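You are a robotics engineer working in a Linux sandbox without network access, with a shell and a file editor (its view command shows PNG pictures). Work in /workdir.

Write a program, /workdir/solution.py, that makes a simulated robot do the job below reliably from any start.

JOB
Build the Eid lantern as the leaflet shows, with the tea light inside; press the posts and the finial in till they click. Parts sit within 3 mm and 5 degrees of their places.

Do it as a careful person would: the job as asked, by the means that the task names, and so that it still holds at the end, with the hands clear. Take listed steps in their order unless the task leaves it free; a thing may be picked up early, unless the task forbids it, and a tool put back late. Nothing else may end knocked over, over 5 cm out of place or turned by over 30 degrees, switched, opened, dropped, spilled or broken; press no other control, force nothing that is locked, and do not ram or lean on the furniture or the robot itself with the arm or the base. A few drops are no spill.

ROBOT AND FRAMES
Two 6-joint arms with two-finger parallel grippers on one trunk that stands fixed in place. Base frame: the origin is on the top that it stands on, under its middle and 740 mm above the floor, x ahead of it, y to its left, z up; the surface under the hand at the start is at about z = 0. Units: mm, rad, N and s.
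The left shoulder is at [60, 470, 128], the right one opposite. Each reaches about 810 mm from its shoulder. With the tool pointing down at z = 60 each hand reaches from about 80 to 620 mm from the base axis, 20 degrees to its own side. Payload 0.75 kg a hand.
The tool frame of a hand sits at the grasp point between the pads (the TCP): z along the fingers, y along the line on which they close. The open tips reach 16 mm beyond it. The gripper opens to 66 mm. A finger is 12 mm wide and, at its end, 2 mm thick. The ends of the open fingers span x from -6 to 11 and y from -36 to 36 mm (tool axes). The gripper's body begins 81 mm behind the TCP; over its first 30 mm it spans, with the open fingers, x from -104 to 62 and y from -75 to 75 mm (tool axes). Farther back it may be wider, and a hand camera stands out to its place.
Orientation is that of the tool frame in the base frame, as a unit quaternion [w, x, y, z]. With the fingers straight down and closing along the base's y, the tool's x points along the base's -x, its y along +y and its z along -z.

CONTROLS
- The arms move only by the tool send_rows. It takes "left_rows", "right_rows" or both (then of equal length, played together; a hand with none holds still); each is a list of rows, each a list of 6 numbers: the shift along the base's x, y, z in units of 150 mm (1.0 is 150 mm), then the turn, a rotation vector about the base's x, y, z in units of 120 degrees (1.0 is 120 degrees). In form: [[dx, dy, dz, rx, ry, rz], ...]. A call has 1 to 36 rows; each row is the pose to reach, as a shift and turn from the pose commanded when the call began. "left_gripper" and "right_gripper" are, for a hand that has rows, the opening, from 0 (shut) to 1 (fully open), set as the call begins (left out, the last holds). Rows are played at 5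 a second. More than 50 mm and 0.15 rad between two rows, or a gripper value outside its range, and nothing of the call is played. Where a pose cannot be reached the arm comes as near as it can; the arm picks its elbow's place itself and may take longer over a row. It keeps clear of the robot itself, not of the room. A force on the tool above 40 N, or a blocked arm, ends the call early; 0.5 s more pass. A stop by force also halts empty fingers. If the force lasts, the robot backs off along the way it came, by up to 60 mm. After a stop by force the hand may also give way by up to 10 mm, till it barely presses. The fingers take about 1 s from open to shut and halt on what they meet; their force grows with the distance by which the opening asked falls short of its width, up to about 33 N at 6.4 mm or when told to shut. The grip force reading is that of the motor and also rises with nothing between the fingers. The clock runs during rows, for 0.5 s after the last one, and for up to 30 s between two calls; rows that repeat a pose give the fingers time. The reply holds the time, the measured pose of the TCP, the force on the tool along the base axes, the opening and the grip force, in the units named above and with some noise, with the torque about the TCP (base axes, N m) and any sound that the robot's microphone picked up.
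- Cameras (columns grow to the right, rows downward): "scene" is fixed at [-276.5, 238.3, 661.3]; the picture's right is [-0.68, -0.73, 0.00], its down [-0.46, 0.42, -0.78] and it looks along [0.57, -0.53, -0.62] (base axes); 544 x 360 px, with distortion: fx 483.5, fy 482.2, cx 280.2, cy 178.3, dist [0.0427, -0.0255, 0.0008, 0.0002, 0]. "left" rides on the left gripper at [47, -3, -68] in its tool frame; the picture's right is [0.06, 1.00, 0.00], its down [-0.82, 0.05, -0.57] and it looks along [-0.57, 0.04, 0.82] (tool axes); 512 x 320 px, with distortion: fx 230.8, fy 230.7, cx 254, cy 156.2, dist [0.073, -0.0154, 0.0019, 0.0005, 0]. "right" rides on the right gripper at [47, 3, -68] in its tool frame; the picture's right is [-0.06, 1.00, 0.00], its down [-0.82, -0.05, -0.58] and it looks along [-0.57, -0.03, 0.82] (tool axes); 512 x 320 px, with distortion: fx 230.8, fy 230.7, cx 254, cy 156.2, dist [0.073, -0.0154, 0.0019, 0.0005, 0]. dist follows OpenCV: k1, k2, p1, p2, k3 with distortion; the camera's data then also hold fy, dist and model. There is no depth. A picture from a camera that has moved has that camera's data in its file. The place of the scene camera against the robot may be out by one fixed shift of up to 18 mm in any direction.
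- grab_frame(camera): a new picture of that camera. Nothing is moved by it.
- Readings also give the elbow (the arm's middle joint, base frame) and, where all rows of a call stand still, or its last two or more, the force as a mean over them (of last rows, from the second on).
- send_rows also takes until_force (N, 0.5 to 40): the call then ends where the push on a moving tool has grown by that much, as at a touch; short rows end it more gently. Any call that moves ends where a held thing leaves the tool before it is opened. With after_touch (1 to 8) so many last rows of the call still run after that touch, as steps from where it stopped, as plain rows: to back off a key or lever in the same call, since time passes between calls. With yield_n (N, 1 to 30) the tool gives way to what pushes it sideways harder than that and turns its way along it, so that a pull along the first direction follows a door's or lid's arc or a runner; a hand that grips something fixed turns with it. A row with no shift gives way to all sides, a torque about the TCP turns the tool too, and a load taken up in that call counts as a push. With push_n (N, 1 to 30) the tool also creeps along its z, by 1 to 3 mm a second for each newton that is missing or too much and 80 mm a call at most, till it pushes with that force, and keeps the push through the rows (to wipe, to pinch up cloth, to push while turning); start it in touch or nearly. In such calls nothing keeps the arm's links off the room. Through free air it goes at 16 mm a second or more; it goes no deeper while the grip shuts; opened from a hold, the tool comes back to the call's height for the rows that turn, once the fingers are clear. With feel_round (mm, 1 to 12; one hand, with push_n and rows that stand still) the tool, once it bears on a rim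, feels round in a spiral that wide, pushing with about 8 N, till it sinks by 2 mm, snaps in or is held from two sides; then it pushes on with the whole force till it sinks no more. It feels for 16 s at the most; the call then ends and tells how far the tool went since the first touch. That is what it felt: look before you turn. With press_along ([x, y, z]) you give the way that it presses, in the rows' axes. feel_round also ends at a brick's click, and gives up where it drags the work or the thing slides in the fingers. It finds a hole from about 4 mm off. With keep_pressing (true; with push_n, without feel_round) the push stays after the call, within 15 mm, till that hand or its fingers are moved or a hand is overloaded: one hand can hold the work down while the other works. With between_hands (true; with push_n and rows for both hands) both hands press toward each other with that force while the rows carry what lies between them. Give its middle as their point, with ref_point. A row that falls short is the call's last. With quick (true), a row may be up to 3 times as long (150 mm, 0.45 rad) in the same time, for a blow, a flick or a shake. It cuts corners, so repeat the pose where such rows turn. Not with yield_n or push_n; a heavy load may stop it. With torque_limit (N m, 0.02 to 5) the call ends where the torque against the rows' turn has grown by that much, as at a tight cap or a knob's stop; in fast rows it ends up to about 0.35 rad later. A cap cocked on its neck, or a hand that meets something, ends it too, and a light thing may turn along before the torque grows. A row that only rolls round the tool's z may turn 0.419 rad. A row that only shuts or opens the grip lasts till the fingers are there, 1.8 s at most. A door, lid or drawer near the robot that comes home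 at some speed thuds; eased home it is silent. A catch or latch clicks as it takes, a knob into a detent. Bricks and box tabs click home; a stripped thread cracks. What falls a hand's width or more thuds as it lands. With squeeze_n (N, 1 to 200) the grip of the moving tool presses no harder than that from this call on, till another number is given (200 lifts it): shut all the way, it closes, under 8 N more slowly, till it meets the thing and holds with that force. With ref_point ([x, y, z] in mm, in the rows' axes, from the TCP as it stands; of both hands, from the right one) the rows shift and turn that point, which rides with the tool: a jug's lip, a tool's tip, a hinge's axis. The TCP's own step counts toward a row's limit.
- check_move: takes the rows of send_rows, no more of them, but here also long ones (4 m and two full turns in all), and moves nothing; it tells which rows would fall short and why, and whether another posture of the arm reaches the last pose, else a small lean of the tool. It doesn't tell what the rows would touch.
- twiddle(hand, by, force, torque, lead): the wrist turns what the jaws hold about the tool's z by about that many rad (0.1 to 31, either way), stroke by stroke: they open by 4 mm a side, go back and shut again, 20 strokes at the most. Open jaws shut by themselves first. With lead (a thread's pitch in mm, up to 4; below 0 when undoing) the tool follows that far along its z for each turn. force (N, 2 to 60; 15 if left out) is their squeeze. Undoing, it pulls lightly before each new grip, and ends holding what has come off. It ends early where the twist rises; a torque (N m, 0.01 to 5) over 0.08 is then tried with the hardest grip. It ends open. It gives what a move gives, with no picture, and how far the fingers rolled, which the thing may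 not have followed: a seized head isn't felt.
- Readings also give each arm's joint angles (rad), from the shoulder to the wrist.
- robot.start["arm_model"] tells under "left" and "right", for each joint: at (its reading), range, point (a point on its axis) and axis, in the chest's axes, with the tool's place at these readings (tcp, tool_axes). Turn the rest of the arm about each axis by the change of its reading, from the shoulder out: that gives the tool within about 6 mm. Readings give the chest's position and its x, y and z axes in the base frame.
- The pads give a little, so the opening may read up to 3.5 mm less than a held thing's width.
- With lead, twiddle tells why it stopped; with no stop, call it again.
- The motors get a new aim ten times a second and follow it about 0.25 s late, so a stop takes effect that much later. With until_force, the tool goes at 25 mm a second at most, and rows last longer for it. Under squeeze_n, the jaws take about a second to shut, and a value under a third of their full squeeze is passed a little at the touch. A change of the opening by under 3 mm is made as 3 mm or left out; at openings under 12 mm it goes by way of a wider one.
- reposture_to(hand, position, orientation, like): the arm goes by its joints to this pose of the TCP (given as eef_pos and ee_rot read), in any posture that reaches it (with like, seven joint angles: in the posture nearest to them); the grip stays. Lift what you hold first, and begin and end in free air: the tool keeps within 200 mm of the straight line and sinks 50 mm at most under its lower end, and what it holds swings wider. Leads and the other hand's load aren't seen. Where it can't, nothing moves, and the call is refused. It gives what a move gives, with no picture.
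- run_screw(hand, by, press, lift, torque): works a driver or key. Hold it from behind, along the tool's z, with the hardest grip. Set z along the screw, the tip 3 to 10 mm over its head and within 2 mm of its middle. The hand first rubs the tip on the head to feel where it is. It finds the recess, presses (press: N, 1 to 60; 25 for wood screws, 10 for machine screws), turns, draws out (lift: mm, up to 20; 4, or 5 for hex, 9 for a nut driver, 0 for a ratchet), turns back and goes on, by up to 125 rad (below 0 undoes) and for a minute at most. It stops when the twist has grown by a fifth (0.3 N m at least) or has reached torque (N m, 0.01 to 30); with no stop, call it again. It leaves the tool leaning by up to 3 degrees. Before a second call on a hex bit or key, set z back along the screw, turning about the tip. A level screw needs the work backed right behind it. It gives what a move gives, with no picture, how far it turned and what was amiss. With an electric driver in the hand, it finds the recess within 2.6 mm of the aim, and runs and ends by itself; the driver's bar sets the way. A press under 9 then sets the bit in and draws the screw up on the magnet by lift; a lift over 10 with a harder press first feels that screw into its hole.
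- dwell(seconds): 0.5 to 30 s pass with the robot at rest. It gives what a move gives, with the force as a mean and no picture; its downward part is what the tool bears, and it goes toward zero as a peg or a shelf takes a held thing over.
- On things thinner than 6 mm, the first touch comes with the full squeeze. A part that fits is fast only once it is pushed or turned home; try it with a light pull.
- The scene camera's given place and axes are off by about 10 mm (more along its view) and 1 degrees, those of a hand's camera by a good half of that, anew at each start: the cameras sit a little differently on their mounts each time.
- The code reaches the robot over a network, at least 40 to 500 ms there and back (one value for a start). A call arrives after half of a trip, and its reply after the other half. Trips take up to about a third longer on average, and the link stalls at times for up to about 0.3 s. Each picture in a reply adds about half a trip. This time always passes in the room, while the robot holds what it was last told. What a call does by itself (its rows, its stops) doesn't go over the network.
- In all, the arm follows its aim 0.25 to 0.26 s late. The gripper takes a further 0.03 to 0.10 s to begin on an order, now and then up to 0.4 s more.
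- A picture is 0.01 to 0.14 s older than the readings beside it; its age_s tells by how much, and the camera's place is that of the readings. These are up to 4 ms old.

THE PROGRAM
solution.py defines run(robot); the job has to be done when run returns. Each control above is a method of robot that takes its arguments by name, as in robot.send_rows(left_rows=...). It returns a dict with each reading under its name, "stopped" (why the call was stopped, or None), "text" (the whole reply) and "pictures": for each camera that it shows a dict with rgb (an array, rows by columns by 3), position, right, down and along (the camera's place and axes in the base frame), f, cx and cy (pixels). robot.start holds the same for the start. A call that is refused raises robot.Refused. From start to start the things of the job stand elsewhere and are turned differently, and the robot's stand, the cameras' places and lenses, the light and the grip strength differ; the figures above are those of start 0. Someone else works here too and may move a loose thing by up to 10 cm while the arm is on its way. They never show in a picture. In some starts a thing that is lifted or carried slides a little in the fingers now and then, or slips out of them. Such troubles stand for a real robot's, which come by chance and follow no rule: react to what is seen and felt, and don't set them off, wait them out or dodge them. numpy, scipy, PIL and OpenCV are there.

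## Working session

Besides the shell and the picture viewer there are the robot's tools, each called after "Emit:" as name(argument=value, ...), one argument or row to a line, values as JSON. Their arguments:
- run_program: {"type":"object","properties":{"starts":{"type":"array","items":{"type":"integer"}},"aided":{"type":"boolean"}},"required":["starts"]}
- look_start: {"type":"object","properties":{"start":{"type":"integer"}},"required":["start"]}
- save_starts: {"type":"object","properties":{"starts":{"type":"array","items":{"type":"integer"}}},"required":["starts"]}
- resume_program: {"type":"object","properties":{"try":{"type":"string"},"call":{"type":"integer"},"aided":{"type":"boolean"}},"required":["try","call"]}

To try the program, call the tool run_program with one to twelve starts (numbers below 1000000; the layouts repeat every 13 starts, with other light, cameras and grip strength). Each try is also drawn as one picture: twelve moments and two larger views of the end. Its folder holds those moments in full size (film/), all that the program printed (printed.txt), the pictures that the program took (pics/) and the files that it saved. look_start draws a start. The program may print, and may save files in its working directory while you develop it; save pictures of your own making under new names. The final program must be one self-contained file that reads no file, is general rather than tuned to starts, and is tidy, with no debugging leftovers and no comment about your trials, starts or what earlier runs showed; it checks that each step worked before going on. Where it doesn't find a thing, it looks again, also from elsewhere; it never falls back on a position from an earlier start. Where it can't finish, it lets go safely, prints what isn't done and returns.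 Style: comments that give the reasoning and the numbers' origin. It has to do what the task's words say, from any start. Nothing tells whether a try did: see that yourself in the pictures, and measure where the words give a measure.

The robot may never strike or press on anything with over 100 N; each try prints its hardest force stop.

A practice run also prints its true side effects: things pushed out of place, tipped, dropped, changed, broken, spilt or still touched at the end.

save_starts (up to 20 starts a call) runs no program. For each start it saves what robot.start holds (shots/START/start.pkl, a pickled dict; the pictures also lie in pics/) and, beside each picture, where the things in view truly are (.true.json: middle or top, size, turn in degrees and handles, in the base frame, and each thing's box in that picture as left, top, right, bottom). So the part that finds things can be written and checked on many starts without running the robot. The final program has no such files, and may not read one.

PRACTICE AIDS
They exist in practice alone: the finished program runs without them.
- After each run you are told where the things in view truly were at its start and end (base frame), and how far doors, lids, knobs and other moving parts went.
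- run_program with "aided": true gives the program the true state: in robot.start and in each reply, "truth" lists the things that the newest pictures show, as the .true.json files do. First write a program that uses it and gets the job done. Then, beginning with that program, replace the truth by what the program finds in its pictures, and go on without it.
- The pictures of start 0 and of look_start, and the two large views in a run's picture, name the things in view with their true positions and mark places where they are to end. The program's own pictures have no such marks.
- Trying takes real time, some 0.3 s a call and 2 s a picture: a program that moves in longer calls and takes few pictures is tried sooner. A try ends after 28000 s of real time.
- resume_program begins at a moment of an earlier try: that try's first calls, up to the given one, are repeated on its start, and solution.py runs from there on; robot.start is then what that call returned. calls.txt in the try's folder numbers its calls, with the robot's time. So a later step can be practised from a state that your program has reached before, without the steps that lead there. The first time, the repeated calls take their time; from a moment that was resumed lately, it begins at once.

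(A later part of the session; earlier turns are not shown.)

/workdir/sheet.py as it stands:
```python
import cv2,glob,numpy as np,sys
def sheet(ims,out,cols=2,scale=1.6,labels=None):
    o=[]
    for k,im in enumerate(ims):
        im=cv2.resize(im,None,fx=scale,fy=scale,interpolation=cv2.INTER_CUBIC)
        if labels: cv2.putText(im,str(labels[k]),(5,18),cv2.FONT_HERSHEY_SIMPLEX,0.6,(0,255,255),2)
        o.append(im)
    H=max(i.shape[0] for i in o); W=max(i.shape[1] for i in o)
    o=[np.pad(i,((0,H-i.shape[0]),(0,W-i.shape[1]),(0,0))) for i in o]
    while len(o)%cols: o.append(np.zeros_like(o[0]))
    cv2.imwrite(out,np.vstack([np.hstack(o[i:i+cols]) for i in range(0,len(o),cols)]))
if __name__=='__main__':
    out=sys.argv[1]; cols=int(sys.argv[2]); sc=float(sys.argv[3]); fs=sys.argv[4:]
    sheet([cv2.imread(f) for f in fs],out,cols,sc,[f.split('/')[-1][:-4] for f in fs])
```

```bash
cd /workdir; sed -n 1,330p src/g_job.py
```

```text
# ---------------------------------------------------------------- grips and seats

class Grip:
    """How a part is taken: its width between the pads, their opening on the way to it, a function that
    lists the tool's poses for the part's pose, and whether the pads lie on flat faces. Grips are deep, since
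    a part may slide down. `views` says how far aside of those poses, and above, the camera sees how it sits."""

    def __init__(self, width, opening, poses, flats=False, views=((0, 45), (0, 85))):
        self.width, self.opening, self.poses, self.flats, self.views = width, opening, poses, flats, views


class Seat:
    """A part's pose on another thing, the turns about its z that are as good, and the height above it
    at which a near miss leaves the part."""

    def __init__(self, on, T, turns, rim):
        self.on, self.pose, self.turns, self.rim = on, T, turns, rim


def pinch(point, heading, lean=0.0):
    """The tool's pose with its fingertips at a point."""
    return shift(*point) @ aimed(heading, lean * DEG) @ shift(*-FINGERTIP)


def post_poses(T):
    return [T @ pinch((0, 0, POST_LENGTH - 25), heading, lean) for heading in QUARTERS for lean in range(0, 25, 4)]


def panel_poses(T):
    """It leans in its slot, and the fingers will set it upright. The camera has to see its near lower corner,
    so the more the hand must lean for reach, the nearer to that edge it grips. Beyond 12 degrees the upper
    corner would be in the pads' shadow; then it grips in the middle, where a slide won't turn the panel."""
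    T = flat(*T[:2, 3], yaw_of(T), T[2, 3])
    across = {lean: 22 - 0.7 * lean - PANEL_WIDTH / 2 if lean <= 12 else 0 for lean in range(0, 49, 4)}
    return [T @ turn(Z * a) @ pinch((x, 0, PANEL_HEIGHT - 20), 0, lean) for a in HALVES for lean, x in across.items()]


def tea_light_poses(T, headings=ALL_ROUND, leans=(0,), height=RING_HEIGHT):
    """As low on its wall as the ring will let the fingertips go."""
    return [pinch(T[:3, 3] + (height + abs(lean) / 10) * Z, heading, lean) @ shift(x=1.5)
            for heading in headings for lean in leans]


def roof_poses(T):
    return [T @ pinch((0, 0, COLLAR_TOP - 16), heading, lean) for heading in QUARTERS for lean in (0, 8, 16, 24)]


def finial_poses(T, leans=(32,), ways=(np.pi,), rolls=(0, 14, -14)):
    """High on the barrel, with the tips past its axis to a millimetre over the table. It has to be stood up
    by a quarter turn, so the hand leans a third of that toward the peg, and the rest back over the roof."""
    x, y, z = apply(T, (0, 0, 12))
    along = flat(x, y, np.arctan2(T[1, 2], T[0, 2]), z)
    return [along @ turn(X * roll * DEG) @ pinch((0, 0, 0), way, lean) @ shift(z=6.5)
            for way in ways for lean in leans for roll in rolls]


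def crescent_poses(T, yaw):
    """For the standing finial: on the crescent's solid foot, with the pads in the plane that it is to take."""
    return [pinch(apply(T, (0, 0, 20)), yaw + a, lean) for a in HALVES for lean in range(0, 45, 4)]


POST_GRIP = Grip(16, 36, post_poses, True)
TEA_LIGHT_GRIP = Grip(38, 62, tea_light_poses)
# A panel's height shows only from the side, and so do the posts under the roof.
PANEL_GRIP = Grip(2, 20, panel_poses, True, [(aside, 45) for aside in (-70, 70, -45, 45)])
ROOF_GRIP = Grip(28, 50, roof_poses, False, [(aside, 45) for aside in (125, -125, 90, -90)])
FINIAL_GRIP = Grip(18, 27, finial_poses)
# For fetching them out of a tight spot, any grip will do.
TEA_LIGHT_ANYHOW = Grip(38, 56, lambda T: tea_light_poses(T, leans=(0, 12, -12, 24, -24, 36)))
FINIAL_ANYHOW = Grip(18, 27, lambda T: finial_poses(T, range(-39, 40, 13), HALVES, range(-28, 29, 14)))


def squared(T, flats):
    """A thing's pose in the tool frame once the pads have shut on it: its axis lies between them,
    and with `flats` a pair of its faces lies against them."""
    axis = T[:3, 2]
    T = shift(*FINGERTIP) @ turn(np.cross(axis, unit(axis * (1, 0, 1)))) @ shift(*-FINGERTIP) @ T
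    if flats:
        T = T @ turn(Z * wrap(np.arctan2(T[1, 1], T[1, 0]), 90 * DEG))
    return shift(y=-T[1, 3]) @ T


# ---------------------------------------------------------------- taking parts and putting them down

class Handling(Bench):
    JOSTLED = spread([1.5, 1.5, 0], [0, 0, 0.8])
    # The pads keep a part in their plane to a few tenths; within it, it may sit anyhow.
    IN_GRIP = spread([1, 0.2, 1], [0.35, 1.5, 0.35])
    CREEP = spread([0.3, 0.05, 0.5], [0.05, 0.3, 0.05])
    DROPPED = spread([1.5, 1.5, 3], [3, 3, 3])
    FAST = spread([0.1] * 3, [0.1, 0.1, 0.3])
    earlier_clicks = 0

    def see(self, *things):
        """Learn from a new picture. Returns those of the things that it does not show."""
        picture = self.arm.look()
        if self.held:
            self.follow_slide(picture)
        missing = self.study(picture, *things)
        if not missing:
            return []
        for root in {thing.root() for thing in missing} - {self.held}:
            self.world.doubt(root, self.sweep_spread.get(root, self.DROPPED) * 0.6)
        return self.study(picture, *things)

    def reconsider(self, picture, part, poses, play):
        """A part's long edges can hide from a plain fit that it has shifted along them. So other poses are
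        tried, each give or take `play`, and one is taken if it fits clearly better. Returns whether one is."""
        world, kept = self.world, part.pose
        best, cov, fit = kept, world.cov.copy(), world.fit(picture, [part])
        quality, count = fit.quality[0] + 0.03, fit.counts[part]
        for T in poses:
            world.put(part, T, play, part.on)
            fit = world.fit(picture, [part])
            if fit.quality[0] > quality and fit.counts[part] > 0.6 * count and fit.shows(part):
                best, quality = moved(T, fit.x[len(self.arm.errors):][:6]), fit.quality[0]
        part.pose, world.cov = best, cov
        return best is not kept

    def follow_slide(self, picture):
        """The held part may have slid down in the fingers."""
        part, up = self.held, self.arm.tool()[2, :3]
        self.world.doubt(part, self.CREEP)
        # A round part may also roll. One with flat faces turns only as far as its weight has a lever.
        flats = part in self.posts + self.panels
        lever = np.linalg.norm(np.cross(apply(part.pose, part.shape.corners.mean(0)) - FINGERTIP, up))
        play = spread([1.5, 0.15, 2.5], [0.3, 0.8 + lever / 5, 0.3]) if flats else spread([1.5, 0.3, 2.5], [1, 4, 2])
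        lower = [shift(*-drop * up) @ squared(part.pose, flats) for drop in (1, 5, 9, 13)]
        if self.reconsider(picture, part, lower, play):
            self.world.doubt(part, self.IN_GRIP)

    def jostled(self, thing):
        """A thing may have slid a little since it was last seen, and panels may lean the other way."""
        self.world.doubt(thing, self.JOSTLED)
        for panel in self.panels:
            if panel.on is thing is self.rack:
                self.world.doubt(panel, spread([0.3, 0.5, 0], [2, 0, 0.3]))

    def over(self, seat, height, a=0.0):
        return self.world.where(seat.on) @ seat.pose @ flat(0, 0, a, height)

    def way_to(self, part, grip, T, seat=None, ignore=(), coming=(), room=4):
        """Which of a grip's poses is best for a part at T; None if there is none. The hand is to reach the
        seat with it, and to be 12 mm clear of obstacles yet to come, as pressing drags the base that far."""
        obstacles, poses = self.obstacles([part, *ignore]), grip.poses(T)

        def suits(k):
            ends = [self.over(seat, seat.rim, a) @ inv(T) @ poses[k] for a in seat.turns] if seat else []
            return (all(self.best([poses[k]], grip.opening, cloud, 12) is not None for cloud in coming)
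                    and (not seat or self.best(ends, grip.width, obstacles, 6, 30) is not None))
        # What it lies on is no obstacle, as the grips are made to stay just clear of that.
        under = (np.linalg.norm(obstacles[:, :2] - T[:2, 3], axis=1) < 6) & (obstacles[:, 2] < T[2, 3] + 5)
        standing = obstacles[obstacles[:, 2] > obstacles[under, 2].max(initial=0) + 1]
        return self.best(poses, grip.opening, standing, room, suits=suits)

    def take(self, part, grip, seat=None, ignore=()):
        """Shut the fingers on a part, with a look from 60 and from 20 mm above."""
        arm, world, root = self.arm, self.world, part.root()
        # A part is looked for together with what it is on. But the roof hides that, and on the roof
        # the finial hardly shows from above, gold on gold.
        under = part if part is self.roof else part.on or part
        sought = (under,) if under is self.roof else (under, part)
        for _ in range(4):
            # Where room is scarce, less will do; last of all a fingertip may graze an edge.
            ways = (self.way_to(part, grip, world.where(part), seat, ignore, room=room) for room in (4, 1.5, -1))
            k = next((k for k in ways if k is not None), None)
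            if k is None:
                raise Trouble(f"the hand finds no way to take the {part.name}")

            def above(height):
                return self.reachable(backed(grip.poses(world.where(part))[k], height))
            self.travel(above(60), grip.opening)
            self.jostled(root)
            for height in (20, 7):
                missing, idle = self.see(*sought), arm.force[2]
                if missing or not arm.straight(above(height)):
                    break
            if under in missing:
                self.search(root)
                continue
            if root is not self.base:
                self.homes[part] = Seat(part.on, part.pose, HALVES, RACK_DEPTH)
            if missing:
                raise Lost(f"the {part.name} is not where it was")
            if arm.force[2] > idle + 7 or not arm.funnel(FINGERTIP, apply(above(0), FINGERTIP), 3.5):
                arm.relax()
            arm.grip(0)
            # The pads give, so the opening reads up to 3.5 mm short; on nothing they read 0.
            if max(grip.width - 4.5, 0.4) < arm.opening < grip.width + 2:
                world.put(part, squared(inv(arm.tool()) @ world.where(part), grip.flats), self.IN_GRIP, arm)
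                self.held = part
                return
            arm.grip(grip.opening)
        raise Trouble(f"the {part.name} could not be gripped")

    def pick(self, part, grip, seat=None, ignore=()):
        """Take a part and lift it till it is clear of everything."""
        self.take(part, grip, seat, ignore)
        T = self.world.where(part)
        around = apply(inv(T), self.obstacles())
        lift = next(h for h in range(22, 400, 10) if part.shape.distance(around - h * T[2, :3]) > 6)
        self.arm.straight(self.reachable(raised(self.arm.tool(), lift)), 10, free=False)

    def let_go(self, T, on, opening, play):
        """Open and rise. The part is then thought to be at T on what carries it, give or take `play`."""
        if self.arm.opening < opening - 3:
            self.arm.relax()
            self.arm.grip(opening)
        self.world.put(self.held, T, play, on)
        self.held = None
        self.rise(45)
        self.jostled(self.base)

    def lay(self, T):
        """Lower the held part onto the table or the board, at T, and let go."""
        arm, part = self.arm, self.held
        self.travel(raised(T @ inv(part.pose), 25))
        self.see(part)
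        arm.straight(raised(T @ inv(part.pose), 8), 10)
        arm.funnel(part.pose[:3, 3], T[:3, 3] - 3 * Z)
        self.let_go(T, None, arm.opening + 11, self.sweep_spread[part] * (1, 1, 0.1, 1, 1, 1))

    def set_down(self):
        """Lower whatever is between the fingers till something bears it, and open them."""
        arm = self.arm
        if arm.holding > 0.4:
            arm.funnel(FINGERTIP, apply(arm.tool(), FINGERTIP) * (1, 1, 0))
            arm.relax()
            arm.grip(arm.opening + 15)

    def put_back(self):
        """Return the held part to where it was taken from."""
        part, home = self.held, self.homes[self.held]
        if home.on is None:
            self.lay(home.pose)
        else:
            self.enter(home, 20, 2, 3)
            self.let_go(home.pose, home.on, self.arm.opening + 15, self.DROPPED / 2)

    def on_board(self, spot, margin):
        if not self.world.known(self.board):
            return False
        return (np.abs(apply(inv(self.board.pose), (*spot, 0))[:2]) < BOARD.corners[:, :2].max(0) - margin).all()

    def free_spot(self, grip, ignore, coming):
        """The nearest pose in which to lay the held part so that there will be ample room to take it by `grip`."""
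        arm, part, obstacles = self.arm, self.held, self.obstacles()
        here, radius = self.world.where(part)[:2, 3], np.abs(part.shape.corners).max() + 15
        standing = obstacles[obstacles[:, 2] > BOARD_TOP + 1]
        # If it sits rolled in the fingers, it is laid down rolled, to keep the hand off the table.
        rests = [part.shape.rest @ turn(Z * roll * DEG) for roll in sorted(range(-90, 91, 10), key=abs)]
        rest = next((T for T in rests if self.clearance(T @ inv(part.pose), obstacles[:0]) > 0), rests[0])
        spots = [np.array([x, y]) for x in range(130, 520, 25) for y in range(-600, -80, 25)]
        spots = [spot for spot in spots if 220 < np.linalg.norm(arm.shoulder[:2] - spot) < 490]
        for room, spot in itertools.product((12, 5), sorted(spots, key=lambda p: np.linalg.norm(p - here))):
            # It has to be the bare table, or the bare board well within its edges.
            near = obstacles[np.linalg.norm(obstacles[:, :2] - spot, axis=1) < radius, 2]
            if len(near) and not (near.max() < BOARD_TOP + 1 and self.on_board(spot, radius - 10)):
                continue
            inward = np.arctan2(*(arm.shoulder[:2] - spot)[::-1])
            lies = [flat(*spot, inward + a, near.max(initial=0)) @ rest for a in ALL_ROUND[::2]]
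            hands = [T @ inv(part.pose) for T in lies]

            def roomy(k):
                return self.way_to(part, grip, lies[k], None, ignore, coming, room) is not None
            # A round part has room in all its turns or in none.
            if part.shape.repeats or roomy(0):
                k = self.best(hands, grip.opening, standing,
                              suits=lambda k: roomy(k) and self.free_route(raised(hands[k], 25)))
                if k is not None:
                    return lies[k]
        raise Trouble(f"there is no free spot for the {part.name}")

    def hover(self, seat, a, looks):
        """Bring the held part over its seat by way of some (sideways, height) looks. Returns what they miss."""
        for n, (y, height) in enumerate(looks):
            T = self.over(seat, seat.rim + height, a) @ inv(self.held.pose)
            if y:
                views = [T @ shift(abs(y) / 4, y * share) for share in (1, 0.8, 0.6)]
                self.travel(next((U for U in views if self.arm.joints_for(U) is not None), self.reachable(views[0])))
            elif n:
                self.arm.straight(T, 10)
            else:
                self.travel(T)
            if not n:
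                self.jostled(seat.on.root())
            missing = self.see(seat.on, self.held)
            if missing:
                return missing
        if y:
            self.travel(self.over(seat, seat.rim + 25, a) @ inv(self.held.pose))
            self.arm.straight(self.over(seat, seat.rim + 10, a) @ inv(self.held.pose), 10)
        return []

    def enter(self, seat, opening, goal, newtons, looks=((0, 22), (0, 9)), ignore=()):
        """Lower the held part to `goal` mm above its seat and press with so many newtons; with none, it has
        to get there freely. It is in once a picture shows it clearly below the rim, or the fingertips down
        on the rim; else it is tried again, also a little aside. Returns the turn that was used."""
        arm, world, part = self.arm, self.world, self.held
        low = part.shape.corners[:, 2].min()
        # How far the pictures may be out: a panel is seen edge-on, and the finial is small and round.
        unsure = (4, 0.3) if part in self.panels else (1.2, 1.2) if part is self.finial else (0.6, 0.6)
        for aside in np.array([(0, 0), (0, 0), (0.4, 1), (-0.4, -1), (1, -0.4), (-1, 0.4), (0, 0)]) * unsure:
            ends = [self.over(seat, seat.rim, a) @ inv(part.pose) for a in seat.turns]
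            k = self.best(ends, opening, self.obstacles(ignore), 2.5)
            if k is None:
                raise Trouble(f"the hand finds no way to bring the {part.name} to its place")
            missing = self.hover(seat, seat.turns[k], looks)
            if seat.on in missing:
                self.search(seat.on.root())
            if missing:
                continue
            tip = apply(part.pose, (0, 0, low))
            for height, give in ((seat.rim + 1.5, 6), (goal, 2.5)):
                freely = arm.funnel(tip, apply(self.over(seat, height + low), (*aside, 0)), 2.5, give)
            if newtons:
                arm.push(tip, newtons)
            world.doubt(part, self.IN_GRIP)
            self.jostled(seat.on.root())
            self.see(part) if part is self.roof else self.see(seat.on, part)
            height, tips = apply(inv(self.over(seat, 0)) @ arm.tool(), [part.pose[:3, 3], FINGERTIP])[:, 2]
            if (newtons or freely) and (height < max(seat.rim - 3.5, (seat.rim + goal) / 2) or tips < seat.rim + 1.5):
                return seat.turns[k]
            arm.relax()
            arm.straight(raised(arm.tool(), max(seat.rim - height, 0) + 15), 10, free=False)
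        raise Trouble(f"the {part.name} does not go into its place")

    def click(self, seat):
```

```bash
cd /workdir; sed -n 330,600p src/g_job.py
```

```text
    def click(self, seat):
        """Press the held part ever harder till the microphone hears it click, and let go. Returns whether it did.
        The force is taken off slowly, since a jerk can pop the part out again."""
        arm, part = self.arm, self.held
        place = inv(self.world.where(seat.on)) @ self.world.where(part)
        for newtons in range(12, 31, 4):
            if arm.clicks <= self.earlier_clicks:
                arm.push(part.pose[:3, 3], newtons)
        arm.relax(10)
        arm.grip(36)
        clicked = arm.clicks > self.earlier_clicks
        self.let_go(seat.pose if clicked else place, seat.on, 36, self.FAST if clicked else self.DROPPED / 2)
        return clicked

    def way_to_shove(self, part):
        """The tool's pose and its step for pushing a part toward more room with the shut fingertips, or None."""
        arm, T = self.arm, self.world.where(part)
        corners, obstacles = apply(T, part.shape.corners), self.obstacles([part])
        floor = corners[:, 2].min()
        middle = np.r_[(corners.min(0) + corners.max(0))[:2] / 2, floor + 5]
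        standing = obstacles[obstacles[:, 2] > floor + 3]

        def room(p):
            """Tall things count as nearer, and so do the ends of the arm's reach and of the area."""
            away = np.linalg.norm(standing[:, :2] - p[:2], axis=1) - 0.6 * np.minimum(standing[:, 2] - floor, 120)
            return min(away.min(), 480 - np.linalg.norm((p - arm.shoulder)[:2]), *(p[:2] - self.AREA[0] - 40))
        shoves = []
        for way in (about_z(a)[:, 0] for a in ALL_ROUND):
            free = itertools.takewhile(lambda s: part.shape.distance(apply(inv(T), standing - way * s)) > -1.5,
                                       range(10, 81, 10))
            shoves += [(room(middle + way * s), s, way) for s in list(free)[-1:] if s >= 30]
        tilts = [(lean, 0) for lean in (0, 20, -20, 38, -38)] + [(0, roll) for roll in (20, -20, 42, -42)]
        hands = [aimed(a, lean * DEG, roll * DEG) @ shift(*-FINGERTIP) for a in ALL_ROUND[::2] for lean, roll in tilts]
        for _, length, way in sorted(shoves, key=lambda shove: -shove[0]):
            behind = ((middle - corners) @ way).max() + 12
            starts = [shift(*middle - way * behind) @ hand for hand in hands]

            def suits(k):
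                stops = [shift(*way * s) @ starts[k] for s in np.linspace(0, length + 12, 9)]
                return all(arm.joints_for(U) is not None and self.clearance(U, standing, 0) > 1 for U in stops)
            k = self.best(starts, 0, standing, 1, suits=suits)
            if k is not None:
                return starts[k], way * (length + 12)
        return None

    def shove(self, part):
        """Push a small part out of a place where the hand can't take it, and find it again."""
        arm, way = self.arm, self.way_to_shove(part)
        if way:
            start, step = way
            self.travel(raised(start, 35), 0)
            middle, before = part.shape.corners.mean(0), part.pose
            self.see(part)
            start = shift(*apply(part.pose, middle) - apply(before, middle)) @ start
            arm.straight(raised(start, 7))
            arm.funnel(FINGERTIP, apply(start, FINGERTIP), 3.5)
            arm.straight(shift(*step) @ start, 10, free=False)
            self.rise(45)
        self.search(part)

    def visit(self, part, grip):
        """Whether one of a grip's views shows a part. If they miss what it stands on, too, that is sought first."""
        missing = []
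        for _ in range(2):
            if part.on in missing:
                self.search(part.root())
            for aside, height in grip.views:
                views = [self.reachable(raised(T, height) @ shift(y=aside)) for T in grip.poses(self.world.where(part))]
                k = self.best(views, self.arm.opening, self.obstacles(), headroom=0)
                if k is not None:
                    self.travel(views[k])
                    missing = self.see(part.on, part)
                    if not missing:
                        return True
        return False

    def seated(self, part):
        """Whether a part was last seen within 2.5 mm and 3 degrees of its seat."""
        off = inv(self.seats[part].pose) @ part.pose
        return part.on is self.seats[part].on and np.linalg.norm(off[:3, 3]) < 2.5 and tilt_of(off) < 3 * DEG

    def sits(self, part, grip):
        if not self.visit(part, grip):
            raise Lost(f"the {part.name} is not seen in its place")
        return self.seated(part)

    def recover(self, part, grip):
        """Find a lost part. Near its slot in the rack or near its seat, it may have dropped into that;
        a post may also have landed beside the hole, standing on its peg."""
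        if self.held:
            # The fingers may have caught it again by a thin end, such as the tea light's flame.
            self.arm.grip(0)
            self.set_down()
        last, self.held = self.world.where(part)[:2, 3], None
        self.world.put(part, self.world.where(part), self.DROPPED)
        self.rise(45)
        for seat in (self.homes.get(part), self.seats[part]):
            if seat and seat.on and np.linalg.norm(self.over(seat, 0)[:2, 3] - last) < 40:
                self.world.put(part, seat.pose, self.DROPPED, seat.on)
                seen = self.visit(part, grip)
                if part in self.posts:
                    beside = [seat.pose @ shift(x, y, PEG_LENGTH) for x in (-9, 0, 9) for y in (-9, 0, 9)]
                    if self.reconsider(self.arm.look(), part, beside, spread([4, 4, 1], [0.5, 0.5, 12])):
                        self.world.put(part, part.pose, self.DROPPED, seat.on)
                        seen = self.visit(part, grip)
                if seen:
                    return
        self.search(part)


# ---------------------------------------------------------------- the job

class Job(Handling):
    def __init__(self, robot):
        super().__init__(robot)
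        self.to_do = self.posts + [self.tea_light] + self.panels + [self.roof, self.finial]

    def plan(self):
        """Every part's seat, in the leaflet's order.

        The hand will stand the finial up pointing square to the green panels, and its wrist can't do
        that along the line from the shoulder. So the purple panels are to face more nearly that way."""
        x, y, _ = abs(apply(inv(self.base.pose), self.arm.shoulder))
        purple = 0.0 if y > x else 90 * DEG
        self.seats = {post: Seat(self.base, socket, QUARTERS, PEG_LENGTH) for post, socket in zip(self.posts, SOCKETS)}
        self.seats[self.tea_light] = Seat(self.base, shift(z=BASE_TOP), QUARTERS, RING_HEIGHT)
        panels = sorted(self.panels, key=lambda panel: panel.shape is not PANELS["purple"])
        for panel, side in zip(panels, purple + QUARTERS[[0, 2, 1, 3]]):
            self.seats[panel] = Seat(self.base, turn(Z * side) @ shift(y=42, z=BASE_TOP), HALVES, POST_LENGTH)
        self.seats[self.roof] = Seat(self.base, shift(z=POST_TOP - EAVE_DEPTH), QUARTERS, EAVE_DEPTH)
        self.seats[self.finial] = Seat(self.roof, flat(0, 0, purple + 90 * DEG, COLLAR_TOP), HALVES, FINIAL_PEG)

    @property
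    def crescent_grip(self):
        return Grip(3, 28, lambda T: crescent_poses(T, yaw_of(self.over(self.seats[self.finial], 0))), True,
                    [(aside, 45) for aside in (95, -95, 70, -70)])

    def free(self, part):
        """Move a small part aside if the hand won't be able to take it once the earlier parts are in."""
        grip, anyhow = (FINIAL_GRIP, FINIAL_ANYHOW) if part is self.finial else (TEA_LIGHT_GRIP, TEA_LIGHT_ANYHOW)
        order = list(self.seats)
        earlier = [t for t in order[:order.index(part)] if t.root() is not self.base]
        coming = [apply(self.over(self.seats[t], 0), t.shape.cloud()) for t in earlier]
        if self.way_to(part, grip, self.world.where(part), None, earlier, coming) is None:
            self.pick(part, anyhow)
            self.lay(self.free_spot(grip, earlier, coming))
        return True

    def set_post(self, post):
        seat = self.seats[post]
        if self.seated(post):
            self.take(post, POST_GRIP)
        else:
            self.pick(post, POST_GRIP, seat)
            self.enter(seat, 36, 5, 8)
        return self.click(seat)

    def set_tea_light(self, light):
        """Square to the base, the hand's body passes between the posts."""
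        seat = self.seats[light]
        square_on = Grip(38, 52, lambda T: tea_light_poses(T, yaw_of(self.base.pose) + QUARTERS, height=9))
        if not self.seated(light):
            if light.on is self.base:
                self.pick(light, square_on, ignore=self.posts)
            else:
                self.free(light)
                self.pick(light, TEA_LIGHT_GRIP)
            # It is round, so it is counted as turned the way that the hand holds it.
            light.pose = light.pose @ turn(Z * -yaw_of(aimed(0) @ light.pose))
            self.enter(seat, 44, 0.5, 3, ignore=self.posts + [self.base])
            self.let_go(seat.pose, self.base, 45, spread([1, 1, 2], [3, 3, 0.01]))
        return self.sits(light, square_on)

    def set_panel(self, panel):
        arm, world, seat = self.arm, self.world, self.seats[panel]
        if not self.seated(panel):
            self.pick(panel, PANEL_GRIP, seat)
            a = self.enter(seat, 2, POST_LENGTH - 14, 0)
            # It goes down till it stands, or till the fingers are about to meet a post.
            posts = np.vstack([apply(world.where(post), POST.cloud()) for post in self.posts])
            lowest = next(h for h in range(0, 200, 2)
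                          if self.clearance(self.over(seat, h, a) @ inv(panel.pose), posts, load=False) > 1)
            arm.funnel(panel.pose[:3, 3], self.over(seat, lowest + 1)[:3, 3], 15, 6)
            self.let_go(seat.pose, self.base, 16, spread([0.3, 0.3, 3], [0.2, 0.2, 0.2]))
        return self.sits(panel, PANEL_GRIP)

    def set_roof(self, roof):
        """The roof hides the lantern from the hand's camera, so that is looked at from both sides."""
        seat = self.seats[roof]
        if not self.seated(roof):
            self.pick(roof, ROOF_GRIP, seat)
            self.enter(seat, 50, 0, 4, ((110, 35), (-110, 35)))
            self.let_go(seat.pose, self.base, 44, spread([1.5, 1.5, 2.5], [2, 2, 1.5]))
        return self.sits(roof, ROOF_GRIP)

    def set_finial(self, finial):
        """The grip that stands it up holds it from the side, where the wrist gives way under a press.
        So it is only stood in its hole. Then flat pads on the crescent turn it true, and press it from above."""
        seat, world = self.seats[finial], self.world
        if finial.on is None:
            self.free(finial)
            roughly = Seat(seat.on, seat.pose, np.add.outer(HALVES, np.arange(-30, 31, 15) * DEG).ravel(), seat.rim)
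            self.pick(finial, FINIAL_GRIP, roughly)
            world.doubt(finial, spread([0, 0, 0], [4, 1, 2]))
            a = self.enter(roughly, 20, 3, 3)
            self.let_go(seat.pose @ flat(0, 0, a, 1), seat.on, 36, spread([0.3, 0.3, 1], [1.5, 1.5, 4]))
        if not self.visit(finial, self.crescent_grip):
            raise Lost("the finial does not stand in its hole")
        self.take(finial, self.crescent_grip)
        return self.click(seat) and self.sits(finial, self.crescent_grip)

    def do(self, step, part, grip):
        """Repeat a step till it works. A part that is lost on the way is found again. After any other trouble
        a held part is put back, to be taken afresh, and a small one that lies badly is pushed elsewhere."""
        self.earlier_clicks, troubles, last = self.arm.clicks, 0, None
        for _ in range(12):
            try:
                if isinstance(last, Lost):
                    self.recover(part, grip)
                elif self.held:
                    self.put_back()
                elif last and part in (self.tea_light, self.finial) and part.on is None:
                    self.shove(part)
                last = None
                if step(part):
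                    return
            except Lost as loss:
                last = loss
            except Trouble as trouble:
                last, troubles = trouble, troubles + 1
                if troubles == 6:
                    raise
        raise Trouble(f"the {part.name} does not stay in its place")

    def make_room(self):
        """Where this fails, it is tried again when the part's turn has come."""
        for part, grip in ((self.tea_light, TEA_LIGHT_GRIP), (self.finial, FINIAL_GRIP)):
            with contextlib.suppress(Trouble):
                self.do(self.free, part, grip)

    def assemble(self):
        steps = {POST: (self.set_post, POST_GRIP), TEA_LIGHT: (self.set_tea_light, TEA_LIGHT_GRIP),
                 ROOF: (self.set_roof, ROOF_GRIP), FINIAL: (self.set_finial, self.crescent_grip)}
        for part in [part for part in self.seats if part in self.to_do]:
            step, grip = steps.get(part.shape, (self.set_panel, PANEL_GRIP))
            self.do(step, part, grip)
            self.to_do.remove(part)

    def withdraw(self):
        """Take the hand away. What it still holds is put back, or else set down where it is."""
            if self.held:
                self.put_back()
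        with contextlib.suppress(Trouble, Lost):
            self.set_down()
        self.held = None
        with contextlib.suppress(Trouble):
            self.rise(80)


def run(robot):
    job = Job(robot)
    try:
        job.survey()
        job.plan()
        job.make_room()
        job.assemble()
        print("The lantern is built.")
    except Exception as trouble:  # whatever it was, the hand must not be left holding or pressing
        print(f"Stopped: {trouble}. Not in place: {', '.join(part.name for part in job.to_do)}.")
    job.withdraw()
```

```bash
cd /workdir; cat devhooks.py x_all.py x_pdrop2.py res.sh ev.sh relook.py pix.py ed.py
```

```text
# ======== development only
import pickle, os, time, traceback, copy
np.set_printoptions(precision=2, suppress=True, linewidth=200)
class Rec:
    def __init__(s, robot): s.r=robot; s.start=robot.start; s.Refused=robot.Refused; s.n=0; s.last=None; s.truth=robot.start.get('truth'); s.t=0; s.npic=0
    def watch(s):
        seen=s.__dict__.setdefault('seen',{})
        for t in s.truth:
            if any(k in t['name'] for k in ('base','rack','roof','tea','finial','board')):
                c=np.array(t['centre']); old=seen.get(t['name']); J=DEV['job']
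                held=J is not None and J.held is not None and J.held.name.split()[0] in t['name']
                if old is not None and not held and not old[1] and np.linalg.norm(c-old[0])>8: log('!! MOVED',t['name'],old[0],'->',c,'yaw',t['yaw'],'tilt',t['tilt'])
                seen[t['name']]=(c,held)
    def __getattr__(s,name):
        if name.startswith('__'): raise AttributeError(name)
        def call(**kw):
            s.n+=1; r=getattr(s.r,name)(**kw)
            if r.get('truth'):
                s.truth=r['truth']; s.watch()
            if name=='grab_frame': s.npic+=1
            s.t=r.get('t',s.t); s.last=r
            return r
        return call
LOG=open('log.txt','w'); DEV={'verbose':True,'draw':True,'job':None,'point':None}
def log(*a): print(*a,file=LOG,flush=True)
def hook(cls,name):
    def deco(f):
        old=getattr(cls,name)
        setattr(cls,name,lambda s,*a,**k:f(old,s,*a,**k))
    return deco
def rel(J):
    """held thing against the base, else the tool in the world"""
    if J is None: return ''
    if J.held is not None and J.base.pose is not None:
        T=inv(J.base.pose)@J.world.where(J.held); v=six(turn(Z*-(yaw_of(T)-wrap(yaw_of(T),np.pi/2)))@T)
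        return 'held %s %s'%(T[:3,3],v[3:]/DEG)
    return 'tool %s'%J.arm.tool()[:3,3].round(1)
@hook(Arm,'send')
def _(old,s,aims,opening=None,**k):
    import sys
    try: ok=old(s,aims,opening,**k)
    except Lost:
        log('%3d %6.1f !! LOST'%(s.robot.n,s.robot.t),DEV['job'].held and DEV['job'].held.name,rel(DEV['job']),'o%.1f'%s.opening,s.stopped,s.robot.last['text'].partition('heard')[2][:40]); raise
    r=s.robot.last
    extra=[l for l in r['text'].split('\n') if not l.startswith(('t:','left_','right_','chest','right joints'))]
    f=sys._getframe(2); who=f.f_code.co_name
    if who=='follow': who=f.f_back.f_code.co_name
    if s.side=='right': log('%3d %6.1f %-8s'%(s.robot.n,s.robot.t,who),rel(DEV['job']),'F',s.force.round(1),'o%.1f'%s.opening,s.stopped or '',' '.join(extra)[:200])
    return ok
def overlay(fit,pic,scale=2):
    im=(255*np.clip(pic.rgb/255,0,1)**0.75).astype(np.uint8)[:,:,::-1]
    im=cv2.resize(im,None,fx=scale,fy=scale,interpolation=cv2.INTER_CUBIC)
    for i,m in fit.marks.items():
        if not len(m.points): continue
        T=fit.items[i][2]; g,w=m.choose(T,1.5); uv=pic.project(apply(T,m.points))
        for p,ww in zip(uv,w):
            cv2.circle(im,tuple(int(v) for v in ((p+0.5)*scale-0.5)*16),12,(0,255,0) if ww>0.15 else (0,0,255),-1,cv2.LINE_AA,4)
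    return im
def state(J):
    W=J.world; idx=lambda o: None if o is None else 'arm' if o is J.arm else W.things.index(o)
    return copy.deepcopy(dict(arm={k:v for k,v in J.arm.__dict__.items() if k!='robot'},cov=W.cov,last_q=W.last_q,leaflet=J.leaflet,held=idx(J.held),
        things=[(t.name,t.pose,idx(t.on)) for t in W.things],extra={k:v for k,v in J.__dict__.items() if k in ('fixtures',)},seats=[(idx(t),idx(s.on),s.pose,s.turns,s.rim) for t,s in J.seats.items()],homes=[(idx(t),idx(s.on),s.pose,s.turns,s.rim) for t,s in J.homes.items()]))
def restore(J,st):
    st=copy.deepcopy(st); W=J.world; J.arm.__dict__.update(st['arm']); W.cov,W.last_q,J.leaflet=np.pad(st['cov'],(0,len(W.cov)-len(st['cov']))),st['last_q'],st['leaflet']
    ref=lambda i: None if i is None else J.arm if i=='arm' else W.things[i]
    for t,(name,T,on) in zip(W.things,st['things']):
        t.name,t.pose,t.on=name,T,ref(on)
        if 'panel' in name: t.shape=PANELS[name.split()[0]]
    J.held=ref(st['held']); J.__dict__.update(st['extra']); J.seats={ref(t):Seat(ref(o),*r) for t,o,*r in st.get('seats',[])}; J.homes={ref(t):Seat(ref(o),*r) for t,o,*r in st.get('homes',[])}
def checkpoint(J,tag):
    n=J.robot.n; pickle.dump(state(J),open('cp_%s.pkl'%tag,'wb')); log('== checkpoint',tag,'call',n,'t',J.robot.t)
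@hook(World,'fit')
def _(old,s,pic,wanted,*a,**k):
    fit=old(s,pic,wanted,*a,**k); DEV['fit']=fit
    return fit
@hook(Bench,'study')
def _(old,s,pic,*needed):
    n=s.robot.n; before=rel(s); held=None if s.held is None else s.held.pose.copy()
    fresh=s.robot.last is not None and 'pictures' in s.robot.last and not hasattr(pic,'n'); pic.n=n
    if DEV['draw'] and fresh and s.finial.pose is not None:
        p=copy.copy(pic); p._maps={}; p.rgb=pic.rgb.astype(np.float16)
        pickle.dump((state(s),p.__dict__,[s.world.things.index(t) for t in needed]),open('look_%03d.pkl'%n,'wb'))
    missing=old(s,pic,*needed); fit=DEV['fit']
    if s.finial.pose is not None:
        log('%3d   look'%n,' '.join('%s %.2f/%d'%(t.name[:6],fit.shares[t],fit.counts[t]) for t in fit.shares if fit.counts[t]),'s%.1f'%fit.surprise,
            'MISSING %s'%[t.name for t in missing] if missing else '','' if held is None else 'grip %s'%(gap(held,s.held.pose)*[1,1,1,57.3,57.3,57.3]),'->',rel(s))
        if DEV['draw']: cv2.imwrite('fit_%03d.jpg'%n,overlay(fit,pic))
    return missing
@hook(Handling,'follow_slide')
def _(old,s,pic):
    a=s.held.pose; old(s,pic)
    if s.held.pose is not a: log('%3d   !! SLIDE'%s.robot.n,s.held.name,gap(a,s.held.pose)*[1,1,1,57.3,57.3,57.3])
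@hook(Bench,'search')
def _(old,s,thing,*a,**k):
    log('%3d   !! SEARCH'%s.robot.n,thing.name); r=old(s,thing,*a,**k); log('   found',thing.name,six(s.world.where(thing))*[1,1,1,57.3,57.3,57.3]); return r
@hook(Handling,'sits')
def _(old,s,part,*a,**k):
    ok=old(s,part,*a,**k); log('  seated' if ok else '  !! NOT seated',part.name,six(inv(s.seats[part].pose)@part.pose)*[1,1,1,57.3,57.3,57.3]); return ok
@hook(Trouble,'__init__')
def _(old,s,*a):
    old(s,*a); log('   !! %s'%type(s).__name__,*a)
@hook(Lost,'__init__')
def _(old,s,*a):
    old(s,*a)
    if 'fingers' not in a[0]: log('   !! Lost',*a)
@hook(Handling,'shove')
def _(old,s,part):
    log('   !! SHOVE',part.name,part.pose[:3,3]); old(s,part); log('   shoved to',part.pose[:3,3])
def begin(robot,resume=None):
    J=Job(Rec(robot)); DEV['job']=J
    if resume:
        st=pickle.load(open(resume,'rb')); restore(J,st[0] if isinstance(st,tuple) else st)
    return J
CP=[-1]
@hook(Job,'__init__')
def _(old,s,robot):
    old(s,robot); DEV['job']=s
@hook(Job,'plan')
def _(old,s):
    old(s); checkpoint(s,'survey')
@hook(Job,'do')
def _(old,s,*a):
    CP[0]+=1
    try: old(s,*a)
    except Exception:
        log(traceback.format_exc()); checkpoint(s,'fail'); raise
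    checkpoint(s,'%02d'%CP[0])
@hook(Job,'survey')
def _(old,s):
    try: old(s)
    except Exception:
        log(traceback.format_exc()); raise
final_run=run
def run(robot):
    if 'RESUME' not in globals(): return final_run(Rec(robot))
    J=begin(robot,RESUME); J.robot.n=CALL; CP[0]=FIRST-1
    J.to_do=list(J.seats)[max(FIRST-2,0):]
    try:
        globals().get('prelude',lambda J:0)(J)
        if FIRST<2: CP[0]=-1; J.make_room()
        J.assemble(); print('built')
    except Exception as e:
        log(traceback.format_exc()); print('FAILED',repr(e))
    J.withdraw()
OFFS=[(6,3,15),(-4,7,10),(0,0,20),(0,-7,20)]
@hook(Handling,'pick')
def _(old,s,part,*a,**k):
    old(s,part,*a,**k)
    if part in s.posts and OFFS[s.posts.index(part)]:
        i=s.posts.index(part); off,OFFS[i]=OFFS[i],None
        s.arm.straight(shift(*off)@s.arm.tool()); s.arm.grip(36); log('   !! DROP',off); raise Lost('the part has left the fingers')
@hook(Handling,'recover')
def _(old,s,part,*a):
    try: old(s,part,*a)
    finally: log('   !! recovered',None if part.pose is None else (apply(s.world.where(part),(0,0,44)),yaw_of(s.world.where(part))/DEG,part.pose[:3,3]),'true',[(t['centre'],t['yaw'],t['tilt']) for t in s.robot.truth if 'post' in t['name']])
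def prelude(J): J.to_do=list(J.posts)
#!/bin/bash
# res.sh RUN_startS CP [experiment]: build for resuming after checkpoint CP; prints the call
c=$(grep "== checkpoint $2" runs/$1/log.txt | awk '{print $5}')
f=$(( 10#${2/survey/-1} + 1 )) 2>/dev/null || f=0
echo "RESUME='/workdir/runs/$1/cp_$2.pkl'; CALL=$c; FIRST=$f" > /tmp/x_cfg.py
./build.sh /tmp/x_cfg.py $3 x_all.py; echo "try $1 call $c"
#!/bin/bash
# events and attempts per step of a run
for d in runs/$1_start*; do
 echo -n "${d#runs/}: "; awk '/== checkpoint/{if($3!="survey"&&$3>="02")printf "%d",n; n=0} /look/&&prev~/inch|push/{n++} !/!!/{prev=$0}' $d/log.txt; echo " $(cat $d/printed.txt | head -3 | cut -c1-200)"
 grep -h "!!\|MISSING\|pop\|thud" $d/log.txt | sed -e 's/  */ /g' -e 's/look .*MISSING/MISSING/' -e 's/grip.*//' | cut -c1-${2:-120} | sed 's/^/      /'
done
from dev import *
import os
_c=os.getcwd(); os.chdir('/workdir/tmp'); exec(open('/workdir/devhooks.py').read().split("@hook(Arm,'send')")[0]); 
_h=open('/workdir/devhooks.py').read(); exec(_h[_h.index('def overlay'):_h.index("@hook(World,'fit')")]); os.chdir(_c)
def load(f):
    st,pd,need=pickle.load(open(f,'rb'))
    n=int(f.split('_start')[1].split('/')[0]); J=Job(Fake(n if os.path.exists(f'/workdir/shots/{n}') else n%13)); restore(J,st)
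    p=Picture.__new__(Picture); p.__dict__=pd; p.rgb=p.rgb.astype(np.float32)
    return J,p,[J.world.things[i] for i in need]
if __name__=='__main__':
    ims=[]; x0,y0,x1,y1,sc=map(int,sys.argv[1].split(','))
    for f in sys.argv[2:]:
        J,p,need=load(f); fit=J.world.fit(p,J.with_load(*need))
        print(f[-7:-4],' '.join('%s %.2f/%d'%(t.name[:6],fit.shares[t],fit.counts[t]) for t in fit.shares if fit.counts[t]),'s%.1f'%fit.surprise)
        ims.append(overlay(fit,p,sc)[y0*sc:y1*sc,x0*sc:x1*sc])
    sheet(ims,'/workdir/tmp/s.png',min(len(ims),max(1,1600//((x1-x0)*sc))),1)
import glob,cv2,sys
from sheet import sheet
def pics(d):
    calls=[int(l.split()[0]) for l in open(d+'/calls.txt') if 'grab_frame' in l]
    P=sorted(glob.glob(d+'/pics/*_right.png'))[1:]
    return dict(zip(calls[-len(P):],P))
if __name__=='__main__':
    ims=[];lab=[]
    for a in sys.argv[1:]:
        r,lo,hi=a.split(':'); m=pics('runs/'+r)
        for c in m:
            if int(lo)<=c<=int(hi): ims.append(cv2.resize(cv2.imread(m[c]),None,fx=1.25,fy=1.25)); lab.append(c)
    sheet(ims,'/tmp/a.png',3,1,lab)
def edit(p,*pairs):
    p='/workdir/'+p; s=open(p).read()
    for a,b in pairs:
        assert s.count(a)==1,(p,s.count(a),a)
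        s=s.replace(a,b)
    open(p,'w').write(s)
```

```bash
cd /workdir; ls runs/050_start67 runs/050_start71 | head -60; tail -25 runs/050_start67/log.txt | cut -c1-220; tail -25 runs/050_start71/log.txt | cut -c1-220; cat dev.py | head -60
```

```text
runs/050_start67:
calls.txt
cp_00.pkl
cp_01.pkl
cp_02.pkl
cp_fail.pkl
cp_survey.pkl
film
film.png
fit_012.jpg
fit_014.jpg
fit_016.jpg
fit_025.jpg
fit_034.jpg
fit_036.jpg
fit_043.jpg
fit_045.jpg
fit_057.jpg
fit_063.jpg
fit_065.jpg
fit_076.jpg
fit_078.jpg
fit_080.jpg
fit_082.jpg
log.txt
look_014.pkl
look_016.pkl
look_025.pkl
look_034.pkl
look_036.pkl
look_043.pkl
look_045.pkl
look_057.pkl
look_063.pkl
look_065.pkl
look_076.pkl
look_078.pkl
look_080.pkl
look_082.pkl
pics
printed.txt
solution.py

runs/050_start71:
calls.txt
cp_00.pkl
cp_01.pkl
cp_02.pkl
cp_fail.pkl
cp_survey.pkl
film
film.png
fit_012.jpg
fit_014.jpg
fit_017.jpg
fit_019.jpg
fit_027.jpg
fit_037.jpg
fit_039.jpg
fit_049.jpg
 82   look rack 1.00/175 purple 1.00/28 green  1.00/1 purple 1.00/4 green  0.50/4 s1.0 MISSING ['post']  -> tool [281.3   3.6 194.4]
 82   look rack 1.00/175 purple 1.00/28 green  1.00/1 purple 1.00/4 green  0.50/4 s0.4 MISSING ['post']  -> tool [281.3   3.5 194.3]
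 83   !! SEARCH post
Traceback (most recent call last):
  File "solution.py", line 2101, in _
    try: old(s,*a)
         ~~~^^^^^^
  File "solution.py", line 1923, in do
    self.recover(part, grip)
    ~~~~~~~~~~~~^^^^^^^^^^^^
  File "solution.py", line 1812, in recover
    self.search(part)
    ~~~~~~~~~~~^^^^^^
  File "solution.py", line 2006, in <lambda>
    setattr(cls,name,lambda s,*a,**k:f(old,s,*a,**k))
                                     ~^^^^^^^^^^^^^^
  File "solution.py", line 2072, in _
    log('%3d   !! SEARCH'%s.robot.n,thing.name); r=old(s,thing,*a,**k); log('   found',thing.name,six(s.world.where(thing))*[1,1,1,57.3,57.3,57.3]); return r
                                                   ~~~^^^^^^^^^^^^^^^^
  File "solution.py", line 1250, in search
    raise Gone(f"the {thing.name} has fallen, and the hand can take it only standing")
<run_path>.Gone: the post has fallen, and the hand can take it only standing

== checkpoint fail call 83 t 123.0
 84  128.2 rise     tool [282.5   4.  278. ] F [1.  3.9 1.5] o0.0  
 86   look base 0.99/78 post 0.99/107 s1.7 MISSING ['post']  -> tool [ 382.3 -234.8  192.2]
 86   look base 0.99/78 post 0.99/107 s0.2 MISSING ['post']  -> tool [ 382.2 -234.8  192.2]
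 87   !! SEARCH post
Traceback (most recent call last):
  File "solution.py", line 2101, in _
    try: old(s,*a)
         ~~~^^^^^^
  File "solution.py", line 1923, in do
    self.recover(part, grip)
    ~~~~~~~~~~~~^^^^^^^^^^^^
  File "solution.py", line 1812, in recover
    self.search(part)
    ~~~~~~~~~~~^^^^^^
  File "solution.py", line 2006, in <lambda>
    setattr(cls,name,lambda s,*a,**k:f(old,s,*a,**k))
                                     ~^^^^^^^^^^^^^^
  File "solution.py", line 2072, in _
    log('%3d   !! SEARCH'%s.robot.n,thing.name); r=old(s,thing,*a,**k); log('   found',thing.name,six(s.world.where(thing))*[1,1,1,57.3,57.3,57.3]); return r
                                                   ~~~^^^^^^^^^^^^^^^^
  File "solution.py", line 1250, in search
    raise Gone(f"the {thing.name} has fallen, and the hand can take it only standing")
<run_path>.Gone: the post has fallen, and the hand can take it only standing

== checkpoint fail call 87 t 148.6
 88  154.0 rise     tool [ 382.5 -234.9  272.1] F [-3.3 -1.5 -1.6] o0.0  
import glob, pickle, sys, json
for f in sorted(glob.glob('/workdir/src/*.py')):
    exec(compile(open(f).read(), f, 'exec'))
np.set_printoptions(precision=2, suppress=True, linewidth=200)
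from sheet import sheet
def qmat(q): return Rotation.from_quat([q[1],q[2],q[3],q[0]]).as_matrix()
def draw(fit, pic, scale=3, crop=None, gamma=0.75):
    im=(255*np.clip(pic.rgb/255,0,1)**gamma).astype(np.uint8)[:,:,::-1]
    im=cv2.resize(im,None,fx=scale,fy=scale,interpolation=cv2.INTER_CUBIC)
    for i,m in fit.marks.items():
        if m.picture is not pic or not len(m.points): continue
        T=fit.items[i][2]
        g,w=m.choose(T,1.5); uv=pic.project(apply(T,m.points))
        for p,ww in zip(uv,w):
            c=tuple(int(v) for v in ((p+0.5)*scale-0.5)*16)
            cv2.circle(im,c,16,(0,255,0) if ww>0.15 else (0,0,255),-1,cv2.LINE_AA,4)
    if crop is not None:
        x0,y0,x1,y1=[int(c*scale) for c in crop]; im=im[y0:y1,x0:x1]
    return im
def resid(fit):
    out=[]
    for i,m in fit.marks.items():
        T=fit.items[i][2]; g,w=m.choose(T,1.5); r=g; k=w>0.15
        out.append(r[k])
    r=np.concatenate(out); return float(np.sqrt(np.mean(r**2))) if len(r) else 0
class Fake:
    def __init__(s,n): s.start=pickle.load(open(f'/workdir/shots/{n}/start.pkl','rb'))
def survey_data(n):
    f=sorted(glob.glob(f'/workdir/runs/01[23]_start{n}/out.pkl'))[-1]
    return pickle.load(open(f,'rb'))
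def setup(n,D=None):
    D=survey_data(n) if D is None else D
    R=Arm(Fake(n),'right')
    R.gains=table_gains([d['data']['rgb'] for d in D[:5]])
    P=[]
    for d in D:
        class G:
            def grab_frame(s,camera): return {'pictures':{'right':d['data']}}
        R.robot=G(); R.read=d['read']; R.q=d['q']; R.opening=d['opening']
        P.append(R.look())
    R.mount,share=find_mount(P[:2],R.nominal_mount)
    tr={}
    for d in D:
        for t in d['truth']: tr[(t['name'],tuple(t['centre']))]=t
    return R,P,list(tr.values()),share
def tpose(tr,name): 
    t=[t for t in tr if name in t['name']][0]; return t
```

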